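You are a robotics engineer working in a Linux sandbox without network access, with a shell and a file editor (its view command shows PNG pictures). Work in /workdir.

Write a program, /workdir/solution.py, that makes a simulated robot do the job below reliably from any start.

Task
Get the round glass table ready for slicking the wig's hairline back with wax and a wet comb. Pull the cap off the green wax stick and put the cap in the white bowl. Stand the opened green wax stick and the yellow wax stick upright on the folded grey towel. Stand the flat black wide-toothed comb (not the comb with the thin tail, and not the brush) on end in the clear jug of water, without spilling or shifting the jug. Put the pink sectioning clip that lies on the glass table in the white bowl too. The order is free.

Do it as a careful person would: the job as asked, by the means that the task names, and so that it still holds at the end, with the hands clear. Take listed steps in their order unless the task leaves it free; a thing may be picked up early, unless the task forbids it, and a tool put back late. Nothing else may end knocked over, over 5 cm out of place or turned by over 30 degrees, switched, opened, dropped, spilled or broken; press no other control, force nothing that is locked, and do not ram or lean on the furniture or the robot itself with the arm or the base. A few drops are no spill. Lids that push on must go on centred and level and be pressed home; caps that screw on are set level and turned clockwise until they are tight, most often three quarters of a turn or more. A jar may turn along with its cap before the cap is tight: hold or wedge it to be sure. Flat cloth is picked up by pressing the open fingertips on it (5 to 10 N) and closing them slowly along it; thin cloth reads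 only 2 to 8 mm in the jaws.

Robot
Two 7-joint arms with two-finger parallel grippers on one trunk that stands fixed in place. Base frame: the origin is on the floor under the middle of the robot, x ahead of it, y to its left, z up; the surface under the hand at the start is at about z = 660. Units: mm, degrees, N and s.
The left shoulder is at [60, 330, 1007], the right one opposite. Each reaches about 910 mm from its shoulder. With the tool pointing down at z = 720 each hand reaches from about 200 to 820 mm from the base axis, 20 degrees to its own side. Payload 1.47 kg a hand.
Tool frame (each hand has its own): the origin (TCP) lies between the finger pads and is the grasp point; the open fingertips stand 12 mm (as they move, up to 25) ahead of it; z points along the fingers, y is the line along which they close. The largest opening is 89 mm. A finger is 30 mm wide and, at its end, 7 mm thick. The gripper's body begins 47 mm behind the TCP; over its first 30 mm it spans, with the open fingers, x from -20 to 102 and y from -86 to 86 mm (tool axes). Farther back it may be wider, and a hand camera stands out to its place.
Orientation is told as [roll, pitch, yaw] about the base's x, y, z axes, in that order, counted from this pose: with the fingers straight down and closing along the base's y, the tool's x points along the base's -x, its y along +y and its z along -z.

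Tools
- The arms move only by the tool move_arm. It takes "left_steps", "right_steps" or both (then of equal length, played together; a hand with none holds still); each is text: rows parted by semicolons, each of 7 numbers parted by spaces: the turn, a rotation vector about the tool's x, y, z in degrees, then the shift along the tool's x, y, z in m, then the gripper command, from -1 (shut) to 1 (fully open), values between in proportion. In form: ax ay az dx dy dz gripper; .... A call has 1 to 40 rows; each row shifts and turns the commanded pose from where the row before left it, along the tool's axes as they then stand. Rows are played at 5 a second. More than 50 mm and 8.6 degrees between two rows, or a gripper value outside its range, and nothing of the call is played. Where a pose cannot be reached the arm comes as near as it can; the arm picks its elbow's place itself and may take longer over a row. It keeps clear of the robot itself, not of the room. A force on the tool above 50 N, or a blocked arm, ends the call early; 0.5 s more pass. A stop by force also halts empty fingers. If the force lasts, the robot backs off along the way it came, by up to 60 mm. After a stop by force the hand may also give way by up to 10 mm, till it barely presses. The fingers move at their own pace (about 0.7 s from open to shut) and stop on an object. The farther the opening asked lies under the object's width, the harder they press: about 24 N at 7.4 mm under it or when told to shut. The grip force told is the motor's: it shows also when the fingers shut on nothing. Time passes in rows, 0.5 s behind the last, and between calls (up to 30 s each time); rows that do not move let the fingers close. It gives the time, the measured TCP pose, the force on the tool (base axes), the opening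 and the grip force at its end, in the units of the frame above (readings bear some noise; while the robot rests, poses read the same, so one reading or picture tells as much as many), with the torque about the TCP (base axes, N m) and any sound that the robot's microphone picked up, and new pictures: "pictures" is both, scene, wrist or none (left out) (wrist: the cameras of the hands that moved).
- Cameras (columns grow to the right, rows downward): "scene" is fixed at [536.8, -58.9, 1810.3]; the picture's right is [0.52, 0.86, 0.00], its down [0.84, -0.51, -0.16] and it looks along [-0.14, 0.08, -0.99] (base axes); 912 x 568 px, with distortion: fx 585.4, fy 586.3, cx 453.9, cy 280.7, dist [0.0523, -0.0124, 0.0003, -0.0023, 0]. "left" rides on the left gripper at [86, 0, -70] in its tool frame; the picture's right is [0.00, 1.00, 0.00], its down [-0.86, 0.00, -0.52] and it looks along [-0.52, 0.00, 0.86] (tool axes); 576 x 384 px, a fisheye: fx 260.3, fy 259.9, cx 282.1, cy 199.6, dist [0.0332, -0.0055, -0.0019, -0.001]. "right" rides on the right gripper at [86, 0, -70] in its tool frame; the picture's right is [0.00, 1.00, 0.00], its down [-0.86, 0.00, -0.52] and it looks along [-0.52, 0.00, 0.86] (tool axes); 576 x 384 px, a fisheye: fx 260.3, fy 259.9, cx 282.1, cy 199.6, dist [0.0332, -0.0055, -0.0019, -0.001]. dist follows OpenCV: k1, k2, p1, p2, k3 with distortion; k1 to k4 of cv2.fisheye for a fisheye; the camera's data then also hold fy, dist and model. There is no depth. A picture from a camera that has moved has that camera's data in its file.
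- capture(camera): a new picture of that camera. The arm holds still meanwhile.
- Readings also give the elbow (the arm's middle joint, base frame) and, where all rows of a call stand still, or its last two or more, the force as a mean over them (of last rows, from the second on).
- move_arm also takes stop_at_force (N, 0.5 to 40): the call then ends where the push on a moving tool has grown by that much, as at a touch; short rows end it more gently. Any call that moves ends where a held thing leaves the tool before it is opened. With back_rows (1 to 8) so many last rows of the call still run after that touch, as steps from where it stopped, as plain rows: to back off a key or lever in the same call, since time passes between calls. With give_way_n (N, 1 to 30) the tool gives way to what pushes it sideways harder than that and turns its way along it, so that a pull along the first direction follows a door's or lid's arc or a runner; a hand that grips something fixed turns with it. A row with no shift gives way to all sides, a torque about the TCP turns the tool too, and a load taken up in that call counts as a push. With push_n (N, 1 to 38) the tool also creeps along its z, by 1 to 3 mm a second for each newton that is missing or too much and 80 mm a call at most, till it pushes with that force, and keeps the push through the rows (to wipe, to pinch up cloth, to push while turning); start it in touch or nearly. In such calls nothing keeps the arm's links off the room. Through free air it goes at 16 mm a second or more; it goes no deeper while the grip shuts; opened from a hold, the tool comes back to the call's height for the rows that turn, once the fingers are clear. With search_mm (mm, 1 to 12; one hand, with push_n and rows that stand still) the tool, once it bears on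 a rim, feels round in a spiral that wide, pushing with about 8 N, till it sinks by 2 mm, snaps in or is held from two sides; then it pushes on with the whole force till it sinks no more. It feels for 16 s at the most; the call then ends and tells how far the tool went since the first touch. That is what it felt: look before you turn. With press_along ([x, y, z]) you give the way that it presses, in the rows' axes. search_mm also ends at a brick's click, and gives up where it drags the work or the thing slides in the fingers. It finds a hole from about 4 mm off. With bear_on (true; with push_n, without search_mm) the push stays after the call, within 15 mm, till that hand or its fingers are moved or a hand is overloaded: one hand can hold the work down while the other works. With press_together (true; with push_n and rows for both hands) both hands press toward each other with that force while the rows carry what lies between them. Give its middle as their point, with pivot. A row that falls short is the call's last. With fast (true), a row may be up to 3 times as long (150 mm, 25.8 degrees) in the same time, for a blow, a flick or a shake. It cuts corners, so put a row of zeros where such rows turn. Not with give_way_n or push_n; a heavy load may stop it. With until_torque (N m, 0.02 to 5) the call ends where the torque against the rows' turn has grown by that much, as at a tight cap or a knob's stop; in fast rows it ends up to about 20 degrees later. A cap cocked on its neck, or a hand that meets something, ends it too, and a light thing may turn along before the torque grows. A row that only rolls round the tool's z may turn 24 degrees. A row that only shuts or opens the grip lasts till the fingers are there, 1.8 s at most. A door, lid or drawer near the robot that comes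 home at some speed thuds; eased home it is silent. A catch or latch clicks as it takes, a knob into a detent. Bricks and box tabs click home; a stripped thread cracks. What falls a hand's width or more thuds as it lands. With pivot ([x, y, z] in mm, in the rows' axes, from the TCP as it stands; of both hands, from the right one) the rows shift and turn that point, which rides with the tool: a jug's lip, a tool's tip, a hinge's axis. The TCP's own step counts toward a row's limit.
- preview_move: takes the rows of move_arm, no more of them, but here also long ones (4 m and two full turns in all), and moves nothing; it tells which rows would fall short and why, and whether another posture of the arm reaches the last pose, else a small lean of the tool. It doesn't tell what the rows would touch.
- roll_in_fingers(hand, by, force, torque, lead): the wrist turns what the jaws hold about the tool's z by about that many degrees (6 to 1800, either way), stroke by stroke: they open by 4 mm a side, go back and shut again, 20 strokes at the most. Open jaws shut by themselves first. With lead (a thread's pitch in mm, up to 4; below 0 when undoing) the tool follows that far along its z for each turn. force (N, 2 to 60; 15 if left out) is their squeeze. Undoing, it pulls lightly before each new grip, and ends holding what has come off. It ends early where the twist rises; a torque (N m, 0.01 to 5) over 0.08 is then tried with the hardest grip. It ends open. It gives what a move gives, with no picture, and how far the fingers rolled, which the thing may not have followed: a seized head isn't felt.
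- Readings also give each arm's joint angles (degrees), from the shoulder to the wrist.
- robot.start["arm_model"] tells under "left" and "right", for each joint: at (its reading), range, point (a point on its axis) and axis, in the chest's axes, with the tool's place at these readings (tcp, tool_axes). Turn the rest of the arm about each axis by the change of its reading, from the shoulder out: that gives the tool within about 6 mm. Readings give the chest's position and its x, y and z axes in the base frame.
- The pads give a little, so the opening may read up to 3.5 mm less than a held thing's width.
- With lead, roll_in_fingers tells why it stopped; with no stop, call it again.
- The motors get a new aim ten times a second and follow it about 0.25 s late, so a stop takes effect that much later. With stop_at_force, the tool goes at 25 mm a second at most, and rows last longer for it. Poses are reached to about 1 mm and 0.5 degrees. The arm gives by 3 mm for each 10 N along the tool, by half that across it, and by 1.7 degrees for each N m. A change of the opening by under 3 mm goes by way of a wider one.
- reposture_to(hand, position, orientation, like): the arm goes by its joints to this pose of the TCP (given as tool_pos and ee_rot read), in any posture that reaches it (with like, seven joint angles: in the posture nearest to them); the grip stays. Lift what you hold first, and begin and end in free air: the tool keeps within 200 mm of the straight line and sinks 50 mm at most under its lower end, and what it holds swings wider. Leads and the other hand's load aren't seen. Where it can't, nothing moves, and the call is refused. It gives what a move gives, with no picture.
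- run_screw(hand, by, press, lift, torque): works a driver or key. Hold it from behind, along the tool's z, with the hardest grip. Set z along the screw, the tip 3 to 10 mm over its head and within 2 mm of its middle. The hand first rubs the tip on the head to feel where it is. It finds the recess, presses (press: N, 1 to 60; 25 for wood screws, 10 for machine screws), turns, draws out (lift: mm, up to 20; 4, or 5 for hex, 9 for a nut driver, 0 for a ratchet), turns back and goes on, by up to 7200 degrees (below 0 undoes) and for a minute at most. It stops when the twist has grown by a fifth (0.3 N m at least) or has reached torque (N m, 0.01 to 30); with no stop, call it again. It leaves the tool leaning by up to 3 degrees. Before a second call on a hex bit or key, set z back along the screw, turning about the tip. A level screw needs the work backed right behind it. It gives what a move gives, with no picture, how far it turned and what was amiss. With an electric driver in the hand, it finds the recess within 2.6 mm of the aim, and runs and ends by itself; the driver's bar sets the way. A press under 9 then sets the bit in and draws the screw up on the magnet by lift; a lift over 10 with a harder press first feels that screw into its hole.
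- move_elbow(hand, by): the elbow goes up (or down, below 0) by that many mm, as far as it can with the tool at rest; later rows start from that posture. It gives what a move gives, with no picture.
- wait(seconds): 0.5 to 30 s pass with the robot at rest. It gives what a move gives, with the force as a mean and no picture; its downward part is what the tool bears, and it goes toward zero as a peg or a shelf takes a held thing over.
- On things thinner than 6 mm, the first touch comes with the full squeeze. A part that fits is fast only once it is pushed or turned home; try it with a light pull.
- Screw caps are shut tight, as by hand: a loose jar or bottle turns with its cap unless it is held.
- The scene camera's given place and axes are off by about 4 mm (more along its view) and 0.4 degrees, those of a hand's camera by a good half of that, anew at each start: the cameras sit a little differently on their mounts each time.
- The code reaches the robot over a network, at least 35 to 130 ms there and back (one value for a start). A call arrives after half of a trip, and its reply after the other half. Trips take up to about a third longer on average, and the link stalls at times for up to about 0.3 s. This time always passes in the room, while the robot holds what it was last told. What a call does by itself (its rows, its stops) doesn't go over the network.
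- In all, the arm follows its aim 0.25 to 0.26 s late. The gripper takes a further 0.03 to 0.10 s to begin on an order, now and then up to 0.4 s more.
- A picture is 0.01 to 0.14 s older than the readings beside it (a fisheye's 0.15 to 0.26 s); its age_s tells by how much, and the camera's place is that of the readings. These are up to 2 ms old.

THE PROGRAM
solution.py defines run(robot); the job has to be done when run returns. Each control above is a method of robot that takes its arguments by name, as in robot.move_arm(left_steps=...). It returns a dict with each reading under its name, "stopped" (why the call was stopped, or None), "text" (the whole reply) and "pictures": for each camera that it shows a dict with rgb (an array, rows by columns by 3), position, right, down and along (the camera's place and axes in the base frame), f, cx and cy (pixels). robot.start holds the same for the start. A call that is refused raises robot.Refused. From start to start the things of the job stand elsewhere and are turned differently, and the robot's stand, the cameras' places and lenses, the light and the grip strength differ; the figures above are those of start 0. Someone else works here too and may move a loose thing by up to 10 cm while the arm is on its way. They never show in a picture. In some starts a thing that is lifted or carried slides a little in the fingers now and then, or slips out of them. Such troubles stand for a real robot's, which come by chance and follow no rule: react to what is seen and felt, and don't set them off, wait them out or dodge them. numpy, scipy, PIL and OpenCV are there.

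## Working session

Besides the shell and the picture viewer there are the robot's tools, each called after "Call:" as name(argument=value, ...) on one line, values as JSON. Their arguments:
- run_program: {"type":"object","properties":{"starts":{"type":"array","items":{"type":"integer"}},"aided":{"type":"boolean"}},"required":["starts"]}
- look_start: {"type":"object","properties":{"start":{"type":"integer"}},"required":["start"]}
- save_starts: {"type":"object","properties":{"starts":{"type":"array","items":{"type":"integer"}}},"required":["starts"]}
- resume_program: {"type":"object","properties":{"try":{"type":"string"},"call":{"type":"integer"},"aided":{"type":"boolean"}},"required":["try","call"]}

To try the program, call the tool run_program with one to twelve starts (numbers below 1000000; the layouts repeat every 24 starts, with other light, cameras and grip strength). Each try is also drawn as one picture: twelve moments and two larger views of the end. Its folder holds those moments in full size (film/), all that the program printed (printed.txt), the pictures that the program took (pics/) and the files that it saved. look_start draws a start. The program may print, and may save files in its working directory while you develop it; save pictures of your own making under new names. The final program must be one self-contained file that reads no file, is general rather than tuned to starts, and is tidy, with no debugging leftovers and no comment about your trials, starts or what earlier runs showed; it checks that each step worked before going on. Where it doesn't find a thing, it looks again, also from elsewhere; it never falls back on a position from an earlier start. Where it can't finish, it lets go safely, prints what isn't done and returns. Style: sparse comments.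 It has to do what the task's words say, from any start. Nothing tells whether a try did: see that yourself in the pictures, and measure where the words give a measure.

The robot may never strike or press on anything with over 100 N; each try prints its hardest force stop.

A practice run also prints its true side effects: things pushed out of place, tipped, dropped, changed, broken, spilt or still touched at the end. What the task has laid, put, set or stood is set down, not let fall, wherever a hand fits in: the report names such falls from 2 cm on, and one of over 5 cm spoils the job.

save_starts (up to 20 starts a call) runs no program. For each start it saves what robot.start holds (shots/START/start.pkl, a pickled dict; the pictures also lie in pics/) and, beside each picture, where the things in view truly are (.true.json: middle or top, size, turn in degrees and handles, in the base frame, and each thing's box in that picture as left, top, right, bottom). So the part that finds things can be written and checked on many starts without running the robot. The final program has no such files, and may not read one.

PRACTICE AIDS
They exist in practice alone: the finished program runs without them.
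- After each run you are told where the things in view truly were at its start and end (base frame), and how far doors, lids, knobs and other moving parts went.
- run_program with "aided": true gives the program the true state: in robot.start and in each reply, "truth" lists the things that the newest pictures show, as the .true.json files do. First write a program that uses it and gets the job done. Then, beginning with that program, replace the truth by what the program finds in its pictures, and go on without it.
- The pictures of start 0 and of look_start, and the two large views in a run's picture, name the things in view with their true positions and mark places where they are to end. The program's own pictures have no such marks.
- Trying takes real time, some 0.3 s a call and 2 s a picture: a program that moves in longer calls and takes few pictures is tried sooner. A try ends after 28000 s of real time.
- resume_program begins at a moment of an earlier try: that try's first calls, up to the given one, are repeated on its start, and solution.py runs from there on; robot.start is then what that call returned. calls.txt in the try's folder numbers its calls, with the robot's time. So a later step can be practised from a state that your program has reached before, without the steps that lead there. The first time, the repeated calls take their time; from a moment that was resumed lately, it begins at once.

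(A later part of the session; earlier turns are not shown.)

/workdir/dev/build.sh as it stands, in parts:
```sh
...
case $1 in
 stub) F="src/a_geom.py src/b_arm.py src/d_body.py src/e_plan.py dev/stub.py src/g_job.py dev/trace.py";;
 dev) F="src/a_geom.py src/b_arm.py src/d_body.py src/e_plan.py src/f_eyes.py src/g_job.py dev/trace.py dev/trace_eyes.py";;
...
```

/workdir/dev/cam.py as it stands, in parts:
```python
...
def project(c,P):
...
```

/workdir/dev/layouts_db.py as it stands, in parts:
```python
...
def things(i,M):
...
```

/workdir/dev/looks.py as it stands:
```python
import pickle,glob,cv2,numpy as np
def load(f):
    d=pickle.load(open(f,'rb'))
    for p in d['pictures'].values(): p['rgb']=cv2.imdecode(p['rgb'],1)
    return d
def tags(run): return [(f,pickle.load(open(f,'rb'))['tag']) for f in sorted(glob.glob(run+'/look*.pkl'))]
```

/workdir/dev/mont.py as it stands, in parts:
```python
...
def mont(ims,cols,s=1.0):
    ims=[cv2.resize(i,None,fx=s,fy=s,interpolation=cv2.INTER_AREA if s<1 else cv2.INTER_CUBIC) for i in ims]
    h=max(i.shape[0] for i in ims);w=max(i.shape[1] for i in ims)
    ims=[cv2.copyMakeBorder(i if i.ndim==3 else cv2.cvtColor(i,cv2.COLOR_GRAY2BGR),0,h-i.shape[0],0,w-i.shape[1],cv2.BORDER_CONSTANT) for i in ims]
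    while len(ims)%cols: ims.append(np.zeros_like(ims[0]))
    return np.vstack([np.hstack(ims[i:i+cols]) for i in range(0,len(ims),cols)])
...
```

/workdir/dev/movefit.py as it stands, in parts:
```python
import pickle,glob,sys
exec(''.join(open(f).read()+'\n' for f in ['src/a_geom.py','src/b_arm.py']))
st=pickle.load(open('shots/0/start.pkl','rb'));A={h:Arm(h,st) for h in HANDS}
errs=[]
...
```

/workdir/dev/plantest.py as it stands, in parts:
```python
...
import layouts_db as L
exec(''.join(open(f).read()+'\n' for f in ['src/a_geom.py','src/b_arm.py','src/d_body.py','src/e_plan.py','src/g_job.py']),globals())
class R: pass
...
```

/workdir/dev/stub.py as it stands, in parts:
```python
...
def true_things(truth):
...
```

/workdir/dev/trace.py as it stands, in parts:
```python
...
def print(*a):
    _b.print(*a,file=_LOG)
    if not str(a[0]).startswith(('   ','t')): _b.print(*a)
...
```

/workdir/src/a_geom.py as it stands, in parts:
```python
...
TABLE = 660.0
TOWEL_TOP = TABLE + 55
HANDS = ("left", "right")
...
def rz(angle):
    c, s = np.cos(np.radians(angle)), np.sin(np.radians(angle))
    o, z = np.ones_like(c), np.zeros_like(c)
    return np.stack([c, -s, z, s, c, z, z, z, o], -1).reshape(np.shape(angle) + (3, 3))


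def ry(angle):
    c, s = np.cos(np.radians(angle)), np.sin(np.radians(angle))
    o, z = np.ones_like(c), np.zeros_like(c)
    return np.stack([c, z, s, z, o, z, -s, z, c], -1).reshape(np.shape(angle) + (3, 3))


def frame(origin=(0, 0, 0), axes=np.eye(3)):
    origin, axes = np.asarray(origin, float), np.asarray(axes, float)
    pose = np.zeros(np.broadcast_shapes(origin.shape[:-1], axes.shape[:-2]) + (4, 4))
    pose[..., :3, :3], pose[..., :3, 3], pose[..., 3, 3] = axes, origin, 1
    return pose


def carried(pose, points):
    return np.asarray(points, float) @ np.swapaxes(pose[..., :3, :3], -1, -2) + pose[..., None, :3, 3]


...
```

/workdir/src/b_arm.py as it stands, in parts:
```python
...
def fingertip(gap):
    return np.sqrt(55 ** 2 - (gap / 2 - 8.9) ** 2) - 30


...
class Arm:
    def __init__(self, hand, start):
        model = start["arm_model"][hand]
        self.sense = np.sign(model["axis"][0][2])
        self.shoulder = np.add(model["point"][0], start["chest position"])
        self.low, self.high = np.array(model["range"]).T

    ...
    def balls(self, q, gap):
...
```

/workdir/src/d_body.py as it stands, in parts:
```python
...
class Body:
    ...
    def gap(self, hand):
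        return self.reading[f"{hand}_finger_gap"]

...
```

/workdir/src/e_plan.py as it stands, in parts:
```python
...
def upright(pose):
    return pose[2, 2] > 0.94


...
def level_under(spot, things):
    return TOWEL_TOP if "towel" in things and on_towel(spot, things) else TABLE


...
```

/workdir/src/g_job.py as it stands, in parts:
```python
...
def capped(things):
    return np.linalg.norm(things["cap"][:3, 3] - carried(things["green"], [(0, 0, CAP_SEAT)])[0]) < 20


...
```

View /workdir/out/m.png

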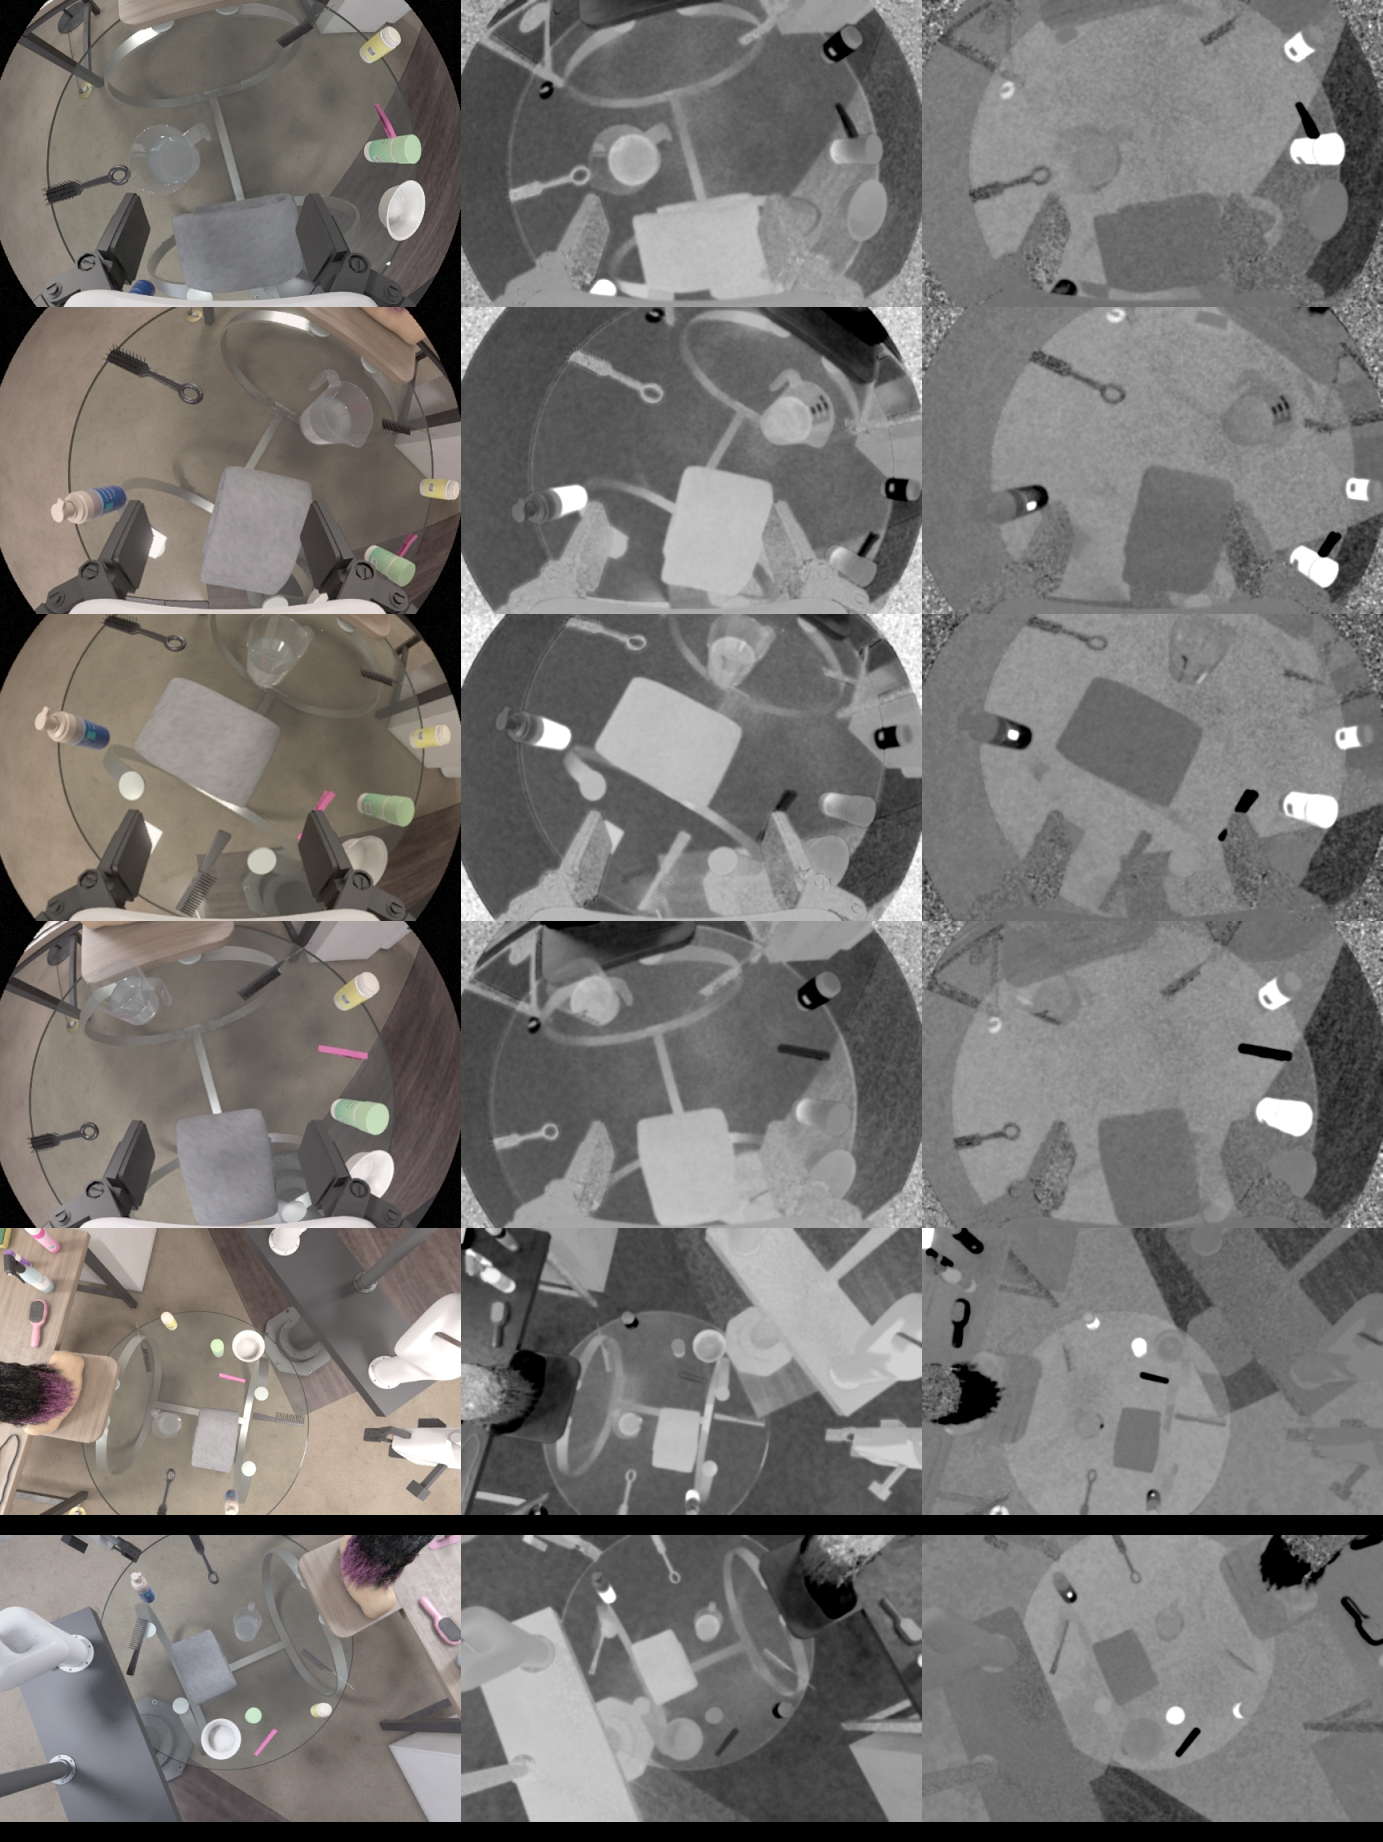

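```bash
cd /workdir; cat > dev/stats.py <<'E'
import sys;sys.path.insert(0,'dev')
from looks import *;from mont import mont
from cam import project
exec(''.join(open(f).read()+'\n' for f in ['src/a_geom.py','src/b_arm.py']))
src=open('dev/stub.py').read();exec(src[:src.index('_COUNT')])
rows=[]
for run in sorted(glob.glob('runs/00[89]_*')+glob.glob('runs/010_*')):
    th={}
    for i in range(5): th.update(true_things(load(run+'/look%02d.pkl'%i)['truth'].values()))
    for i in range(5):
        d=load(run+'/look%02d.pkl'%i)
        if d['tag'] not in('survey','tour') or (i and d['tag']=='survey'): continue
        for cam,c in d['pictures'].items():
            l=np.log(cv2.GaussianBlur(c['rgb'].astype(np.float32),(0,0),1)+6)
            F=np.dstack([l.mean(-1),l[...,2]-l[...,0],l[...,1]-(l[...,0]+l[...,2])/2])
            def samp(P):
                uv=project(c,P).round().astype(int).reshape(-1,2);h,w=F.shape[:2]
                ok=(uv[:,0]>=0)&(uv[:,0]<w)&(uv[:,1]>=0)&(uv[:,1]<(h if cam=='scene' else 235))
                if cam!='scene': ok&=np.hypot(uv[:,0]-c['cx'],uv[:,1]-c['cy'])<270
                return F[uv[ok,1],uv[ok,0]]
            X,Y=np.meshgrid(np.arange(250,850,10),np.arange(-400,400,10));fl=samp(np.stack([X,Y,0*X+660],-1));ref=np.median(fl,0)
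            def side(n,z,r):
                o=th[n][:3,3]+(0,0,z);v=(np.array(c['position'])-o);el=v[2]/np.linalg.norm(v);v[2]=0;v/=np.linalg.norm(v)
                return np.array([o+r*rz(a)@v for a in(-40,-20,0,20,40)]) if el<.85 else np.zeros((0,3))
            S={'glabel':side('green',60,23),'glow':side('green',25,23),'ylabel':side('yellow',65,23),'yneck':side('yellow',95,21),'ytop':carried(th['yellow'],[(0,0,113)]),'captop':carried(th['cap'],[(0,0,34)]),'clip':carried(th['clip'],[(0,0,12),(20,0,12),(-20,0,12)]),
               'towel':carried(th['towel'],[(x,y,55) for x in(-60,0,60) for y in(-40,40)]),'bowl':carried(th['bowl'],[(x,y,57) for x in(-30,0,30) for y in(-30,30)]),'water':carried(th['jug'],[(x,y,30) for x in(-15,15) for y in(-15,15)])}
            if 'comb' in th: S['comb']=carried(th['comb'],[(x,-10,-3) for x in(40,60,80)])
            if 'bottle' in th: S['bottle']=side('bottle',25,25)
            for n,P in S.items():
                v=samp(P) if len(P) else []
                if len(v): rows.append((run,cam,i,n,*(np.median(v,0)-ref),*ref))
pickle.dump(rows,open('out/stats.pkl','wb'))
import collections
for n in dict.fromkeys(r[3] for r in rows):
    v=np.array([r[4:7] for r in rows if r[3]==n]);print('%-7s'%n,len(v),*[k+str(np.percentile(v[:,j],[2,10,50,90,98]).round(2)) for j,k in enumerate('LBG')])
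v=np.array([r[7:] for r in rows]);print('ref',*[k+str(np.percentile(v[:,j],[2,10,50,90,98]).round(2)) for j,k in enumerate('LBG')])
g=collections.defaultdict(list)
for r in rows:
    if r[3]=='towel': g[r[0],r[1]].append(np.r_[np.add(r[4:7],r[7:]),r[7:]])
print('within-camera sd of towel raw, ref raw',np.mean([np.std(v,0) for v in g.values() if len(v)>2],0).round(3))
E
python dev/stats.py
```

```text
ytop    75 L[0.71 0.76 1.01 1.14 1.18] B[0.01 0.02 0.03 0.06 0.1 ] G[-0.01 -0.    0.    0.02  0.03]
captop  80 L[0.59 0.69 0.91 0.98 1.01] B[0.06 0.07 0.1  0.12 0.13] G[0.15 0.19 0.21 0.22 0.23]
clip    100 L[0.17 0.31 0.6  0.74 0.97] B[-0.18 -0.17 -0.13 -0.03  0.1 ] G[-0.71 -0.69 -0.61 -0.16  0.22]
towel   102 L[0.23 0.26 0.42 0.58 0.71] B[0.19 0.2  0.23 0.24 0.25] G[-0.05 -0.04 -0.04 -0.03 -0.02]
bowl    70 L[0.46 0.57 0.87 1.13 1.16] B[0.11 0.12 0.14 0.16 0.16] G[-0.03 -0.03 -0.02 -0.01 -0.  ]
water   106 L[-0.15 -0.03  0.24  0.36  0.43] B[0.1  0.14 0.17 0.2  0.21] G[-0.03 -0.02 -0.    0.01  0.01]
comb    47 L[-0.85 -0.62 -0.27  0.93  1.13] B[0.09 0.13 0.19 0.21 0.23] G[-0.06 -0.06 -0.04 -0.02 -0.01]
glabel  53 L[-0.34 -0.04  0.56  0.7   0.76] B[0.1  0.12 0.15 0.18 0.19] G[0.21 0.24 0.26 0.27 0.28]
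glow    55 L[-0.23  0.01  0.43  0.68  0.73] B[0.14 0.16 0.22 0.28 0.3 ] G[0.11 0.13 0.19 0.27 0.31]
ylabel  53 L[0.34 0.38 0.7  0.81 0.85] B[-0.49 -0.48 -0.46 -0.44 -0.43] G[0.23 0.23 0.24 0.25 0.25]
yneck   45 L[0.28 0.61 0.94 1.04 1.09] B[0.04 0.04 0.07 0.11 0.12] G[-0.02 -0.02 -0.01 -0.01 -0.01]
bottle  32 L[-1.06 -1.02 -0.83 -0.23 -0.04] B[0.43 0.82 1.07 1.24 1.29] G[-0.22 -0.21 -0.18 -0.16 -0.12]
ref L[4.06 4.1  4.34 4.5  4.61] B[-0.34 -0.28 -0.21 -0.14 -0.1 ] G[-0.01 -0.    0.02  0.03  0.04]
within-camera sd of towel raw, ref raw [0.054 0.002 0.001 0.058 0.008 0.002]
```

```bash
cd /workdir; cat > src/f_see.py <<'E'
# ---------------------------------------------------------------- pictures

def ramp(value, zero, one):
    return np.clip((value - zero) / (one - zero), 0, 1)


def cone(low, high, low_radius, high_radius):
    circle = rz(np.arange(0.0, 360, 20))[:, :, 0]
    return np.r_[circle * low_radius + (0, 0, low), circle * high_radius + (0, 0, high)]


def box(xs, ys, zs):
    return np.array(list(product(xs, ys, zs)), float)


def finger_hulls(gap):
    """What a hand's camera sees of its own fingers and of the hand's body."""
    tip, y = fingertip(gap), gap / 2
    pad = box((-16, 16), (y - 1, y + 13), (tip + 1, tip - 45))
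    link = np.r_[box((-18, 18), (y - 7, y + 15), [tip - 33]), box((-18, 18), (12, 0.76 * y + 55), [tip - 64 - 0.3 * y])]
    return [pad, link, pad * (1, -1, 1), link * (1, -1, 1), box((0, 41), range(-60, 61, 20), (-70, -44))]


class View:
    """A picture as lightness, blueness and greenness, counted from those of the floor under the glass."""

    def __init__(self, picture, shift=(0, 0, 0)):
        self.camera, self.position = picture, np.add(picture["position"], shift)
        self.axes = np.array([picture[axis] for axis in ("right", "down", "along")])
        red, green, blue = cv2.split(np.log(cv2.GaussianBlur(picture["rgb"].astype(np.float32), (0, 0), 0.6) + 6))
        self.colour = cv2.merge([(red + green + blue) / 3, blue - red, green - (red + blue) / 2])
        self.clear = np.ones(red.shape, np.float32)
        if picture["model"] == "fisheye":
            rows, columns = np.indices(red.shape)
            self.clear[np.hypot(columns - picture["cx"], rows - picture["cy"]) > 1.06 * picture["f"]] = 0
        self.shares, self.maps = {}, {}

    def project(self, points):
        x, y, z = np.moveaxis((points - self.position) @ self.axes.T, -1, 0)
        camera, k = self.camera, self.camera["dist"]
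        if camera["model"] == "fisheye":
            radius = np.hypot(x, y) + 1e-9
            angle = np.minimum(np.arctan2(radius, z), 1.6)
            square = angle ** 2
            scale = angle * (1 + square * (k[0] + square * (k[1] + square * (k[2] + square * k[3])))) / radius
            u, v = x * scale, y * scale
        else:
            x, y = x / np.maximum(z, 1), y / np.maximum(z, 1)
            square = np.minimum(x * x + y * y, 2)
            scale = 1 + square * (k[0] + square * (k[1] + square * k[4]))
            u = x * scale + 2 * k[2] * x * y + k[3] * (square + 2 * x * x)
            v = y * scale + 2 * k[3] * x * y + k[2] * (square + 2 * y * y)
        return np.stack([u * camera["f"] + camera["cx"], v * camera["fy"] + camera["cy"]], -1).astype(np.float32)

    def pixel_size(self, point):
        return np.linalg.norm(point - self.position) / self.camera["f"]

    def sample(self, image, points):
        return cv2.remap(image, self.project(points), None, cv2.INTER_LINEAR)

    def hide_hull(self, points):
        cv2.fillConvexPoly(self.clear, cv2.convexHull(self.project(points)).round().astype(np.int32), 0)

    def hide_balls(self, balls):
        for ball, centre in zip(balls, self.project(balls[:, :3])):
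            radius = ball[3] / self.pixel_size(ball[:3])
            cv2.circle(self.clear, centre.round().astype(int).tolist(), int(1.1 * radius + 3), 0, -1)

    def floor_colour(self):
        spots = box(range(250, 850, 10), range(-400, 400, 10), [TABLE])[None]
        return np.median(self.sample(self.colour, spots)[self.sample(self.clear, spots) > 0.99], 0)

    def balance(self, floor):
        self.colour -= floor
        light, blue, green = cv2.split(cv2.GaussianBlur(self.colour, (0, 0), 0.7))
        lit, neutral = ramp(light, -1.3, -0.9), ramp(np.abs(green + 0.02), 0.07, 0.045)
        vivid, cool = lit * ramp(green, 0.07, 0.15), ramp(blue, 0.165, 0.195) * ramp(light, 0.95, 0.8)
        grey = neutral * cool * ramp(green, -0.012, -0.03) * ramp(light, -0.6, -0.3)
        self.shares = {
            "green": vivid * ramp(blue, -0.2, -0.1) * ramp(blue, 0.55, 0.4),
            "yellow": vivid * ramp(blue, -0.15, -0.3),
            "pink": lit * ramp(green, -0.18, -0.36) * ramp(blue, 0.3, 0.15),
            "blue": ramp(light, -1.7, -1.3) * ramp(blue, 0.4, 0.65),
            "white": neutral * (1 - cool) * ramp(light, 0.2, 0.55),
            "grey": grey,
            "water": neutral * ramp(blue, 0.06, 0.14) * ramp(light, -0.7, -0.4) * ramp(light, 0.85, 0.6),
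            "black": ramp(light, -0.25, -0.6) * ramp(blue, 0.03, 0.1) * ramp(green, 0.0, -0.02)}

    def evidence(self, colour):
        """From -1 to 1 for each pixel: does it show that colour? Zero where something may hide it."""
        if colour not in self.maps:
            hiding = np.max([self.shares[other] for other in HIDDEN_BY[colour]], 0)
            hiding = cv2.dilate(hiding, np.ones((3, 3)))
            share = self.shares[colour]
            self.maps[colour] = self.clear * (share - (1 - share) * (1 - hiding))
        return self.maps[colour]


HIDDEN_BY = {"green": ("yellow", "pink", "white"), "yellow": ("green", "pink", "white"), "blue": ("green", "white"),
             "pink": ("green", "yellow", "white"), "white": ("pink",), "black": ("pink",),
             "grey": ("green", "yellow", "pink", "white"), "water": ("green", "yellow", "black")}


# ---------------------------------------------------------------- finding things by their outlines

UPRIGHT, LYING, LEANING = np.eye(3), ry(90), ry(-31)
LABEL, TWIST_BASE = cone(17, 85, 23, 23), cone(0, 17, 23, 23)
# Convex parts as (colour, weight, corners), and attitudes as (axes, height of the middle, headings to try).
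Look = namedtuple("Look", "parts middle attitudes")
STICK_ATTITUDES = ((UPRIGHT, 52, (0,)), (LYING, 23, range(0, 360, 20)))
LOOKS = {
    "towel": Look([("grey", 1, box((-116, -40, 40, 116), (-84, 0, 84), (12, 53)))], 30, [(UPRIGHT, 30, range(0, 180, 15))]),
    "bowl": Look([("white", 1, cone(0, 56, 47, 65))], 35, [(UPRIGHT, 35, (0,))]),
    "jug": Look([("water", 1, cone(2, 50, 38, 41))], 26, [(UPRIGHT, 26, (0,))]),
    "bottle": Look([("blue", 1, cone(2, 95, 25, 25))], 48, [(UPRIGHT, 48, (0,))]),
    "yellow": Look([("yellow", 1, LABEL), ("white", 0.6, TWIST_BASE), ("white", 0.6, cone(85, 113, 21.5, 19))],
                   52, STICK_ATTITUDES),
    "green": Look([("green", 1, LABEL), ("white", 0.6, TWIST_BASE), ("white", 0.6, cone(85, 105, 21.5, 21))],
                  52, STICK_ATTITUDES),
    "capped": Look([("green", 1, LABEL), ("white", 0.6, TWIST_BASE), ("green", 1, cone(88, 123, 24.5, 24.5))],
                   52, STICK_ATTITUDES),
    "cap": Look([("green", 1, cone(0, 34, 24.5, 24.5))], 17, [(UPRIGHT, 17, (0,)), (LYING, 24.5, range(0, 180, 30))]),
    "clip": Look([("pink", 1, box((-55, 0, 55), (-7, 7), (0, 13)))], 7, [(UPRIGHT, 7, range(0, 180, 12))]),
}
GRID_STEP = 6
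GRID = np.stack(np.meshgrid(np.arange(150.0, 960, GRID_STEP), np.arange(-760.0, 760, GRID_STEP), indexing="ij"), -1)
Sighting = namedtuple("Sighting", "pose score quality seen error")
NO_SIGHTING = Sighting(None, -np.inf, 0, 0, np.inf)


def match(view, parts, pose):
    """Sums a picture's evidence for and against a pose; gives (for, against, the outline's area)."""
    corners = [carried(pose, part[2]) for part in parts]
    hulls = [cv2.convexHull(view.project(points)) for points in corners]
    margin = int(np.clip(7 / view.pixel_size(pose[:3, 3]), 3, 20))
    every = np.concatenate(hulls)[:, 0]
    low = np.maximum(every.min(0).astype(int) - margin, 0)
    high = np.minimum(every.max(0).astype(int) + margin + 1, view.clear.shape[::-1])
    area = cv2.contourArea(cv2.convexHull(every))
    if (high <= low).any():
        return 0, 0, area
    labels = np.zeros((high - low)[::-1], np.uint8)
    outlines = [((hull - low) * 16).astype(np.int32) for hull in hulls]
    cv2.polylines(labels, outlines[:1], True, 255, 2 * margin, shift=4)
    for i in np.argsort([-np.linalg.norm(points.mean(0) - view.position) for points in corners]):
        cv2.fillConvexPoly(labels, outlines[i], int(i) + 1, shift=4)
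    window = np.s_[low[1]:high[1], low[0]:high[0]]
    pro, contra = 0, np.maximum(view.evidence(parts[0][0])[window][labels == 255], 0).sum()
    for i, (colour, weight, _) in enumerate(parts):
        values = view.evidence(colour)[window][labels == i + 1]
        pro, contra = pro + weight * np.maximum(values, 0).sum(), contra - weight * np.minimum(values, 0).sum()
    return pro, contra, area


def climb(score, start, steps, rounds=4):
    """Pattern search for the best score."""
    best, top = np.array(start, float), score(start)
    moves = np.r_[np.diag(steps), -np.diag(steps)]
    for move_set in (moves[moves.any(1)] / 2 ** k for k in range(rounds)):
        for _ in range(12):
            before = top
            for move in move_set:
                if (value := score(best + move)) > top:
                    best, top = best + move, value
            if top == before:
                break
    return best


def nudged(pose, pivot, x, y, angle):
    return frame(pivot + (x, y, 0), rz(angle)) @ frame(-pivot) @ pose


def sighting(views, parts, pose):
    pro, contra, area = np.array([match(view, parts, pose) for view in views]).T
    shown = (pro + contra) / area
    errors = [1.2 * view.pixel_size(pose[:3, 3]) + 4 * (1 - min(share, 1)) + 3 * (view.camera["model"] != "fisheye")
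              for view, share in zip(views, shown) if share > 0.3]
    return Sighting(pose, (pro - contra).sum(), pro.sum() / (pro.sum() + contra.sum() + 20), shown.max(),
                    min(errors, default=np.inf))


def refit(views, kind, pose):
    look = LOOKS[kind]
    pivot, round_thing = carried(pose, [(0, 0, look.middle)])[0], kind not in ("towel", "clip") and upright(pose)
    views = [view for view in views if sum(match(view, look.parts, pose)[:2])]
    if not views:
        return NO_SIGHTING
    best = climb(lambda change: sum(np.subtract(*match(view, look.parts, nudged(pose, pivot, *change))[:2])
                                    for view in views), (0, 0, 0), (8, 8, 0 if round_thing else 8))
    return sighting(views, look.parts, nudged(pose, pivot, *best))


def peaks(strength, count, distance):
    strength, found = strength.copy(), []
    for _ in range(count):
        row, column = np.unravel_index(strength.argmax(), strength.shape)
        if strength[row, column] > 0:
            found.append((row, column))
            cv2.circle(strength, (int(column), int(row)), distance, 0, -1)
    return found


def search(views, kind, things):
    """Tries a thing in each attitude where its colour gathers; gives the best sighting."""
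    look, guesses = LOOKS[kind], []
    size = max(np.ptp(look.parts[0][2][:, 1]), 30) / GRID_STEP
    loose = kind not in ("towel", "bowl", "jug", "bottle")
    for level, (axes, height, headings) in product((TABLE, TOWEL_TOP)[:1 + loose], look.attitudes):
        plane = np.dstack([GRID, np.full(GRID.shape[:2], level + height)])
        colour = sum(np.maximum(view.sample(view.evidence(look.parts[0][0]), plane), 0) for view in views)
        strength = ndimage.gaussian_filter(colour, size / 3.5) - 0.8 * ndimage.gaussian_filter(colour, size)
        for spot in peaks(strength * (np.hypot(*GRID.transpose(2, 0, 1)) < 960) - 0.02, 4, int(size)):
            centre = plane[spot]
            in_bowl = "bowl" in things and np.linalg.norm(centre[:2] - things["bowl"][:2, 3]) < 58
            if loose and level_under(centre[:2], things) != level or in_bowl and kind not in ("bowl", "cap", "clip"):
                continue
            rest, lift, turns = (LEANING, 30, range(0, 360, 15)) if in_bowl and kind == "clip" else (axes, 0, headings)
            centre = centre + (0, 0, lift + 4 * (in_bowl and kind == "cap"))
            poses = [frame(centre, rz(heading) @ rest) @ frame((0, 0, -look.middle)) for heading in turns]
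            guesses.append(max((sighting(views, look.parts, pose) for pose in poses), key=lambda seen: seen.score))
    guesses.sort(key=lambda seen: -seen.score)
    return max((refit(views, kind, guess.pose) for guess in guesses[:4]), key=lambda seen: seen.score, default=NO_SIGHTING)
E
cat > dev/bench.py <<'E'
import sys,time,collections;sys.path.insert(0,'dev')
from looks import *;from mont import mont
import os
exec(''.join(open(f).read()+'\n' for f in ['src/a_geom.py','src/b_arm.py','src/d_body.py','src/e_plan.py','src/f_see.py','src/f_comb.py','src/g_job.py'] if os.path.exists(f)))
_src=open('dev/stub.py').read();exec(_src[:_src.index('_COUNT')])
_st=pickle.load(open('shots/0/start.pkl','rb'))
class _R: start=_st
BODY=Body(_R)
RUNS=sorted(glob.glob('runs/00[89]_*')+glob.glob('runs/010_*'))
def views_of(d,floors,cams=None):
    BODY.reading=d;out=[]
    for cam,p in d['pictures'].items():
        if cams and cam not in cams: continue
        v=View(p);v.hide_hull(box((-150,0,150),range(-450,451,100),[740]))
        for h in HANDS:
            if h==cam:
                for hull in finger_hulls(BODY.gap(h)): v.hide_hull(carried(BODY.pose(h),hull))
            else: v.hide_balls(BODY.balls(h))
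        if cam not in floors: floors[cam]=v.floor_colour()
        v.balance(floors[cam]);v.name=cam;out.append(v)
    return out
def paint(v,poses=()):
    im=(255*(v.camera['rgb'][...,::-1]/255.)**.7).astype(np.uint8).copy();im[v.clear==0]//=2;im[v.clear==0,2]+=60
    for kind,pose in poses:
        if pose is None: continue
        for part in (LOOKS[kind].parts if kind in LOOKS else COMB_PARTS): cv2.polylines(im,[(cv2.convexHull(v.project(carried(pose,part[2])))*16).astype(np.int32)],True,(0,255,255),1,cv2.LINE_AA,4)
    return im
def classes(v):
    col=dict(water=(255,160,60),grey=(150,150,150),white=(255,255,255),green=(0,255,0),yellow=(0,255,255),pink=(255,0,255),blue=(255,0,0),black=(0,0,160));im=np.zeros(v.clear.shape+(3,),np.float32)
    for k,c in col.items(): s=v.shares[k][...,None];im=im*(1-s)+s*np.array(c)
    return (im*(.4+.6*v.clear[...,None])).astype(np.uint8)
E
python - <<'E'
exec(open('dev/bench.py').read())
ims=[]
for run,idx in (('runs/010_start9',(2,7,12)),('runs/010_start17',(17,)),('runs/010_start15',(17,13))):
    fl={};views_of(load(run+'/look00.pkl'),fl)
    for i in idx:
        d=load(run+'/look%02d.pkl'%i);v=views_of(d,fl)[0];th=true_things(d['truth'].values())
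        if 'cap' in th and 'green' in th and capped(th): th['capped']=th.pop('green');th.pop('cap')
        th.pop('comb',None)
        ims+=[paint(v,th.items()),classes(v)]
cv2.imwrite('out/m.png',mont(ims,4,.8))
E
```

```text
(no output)
```

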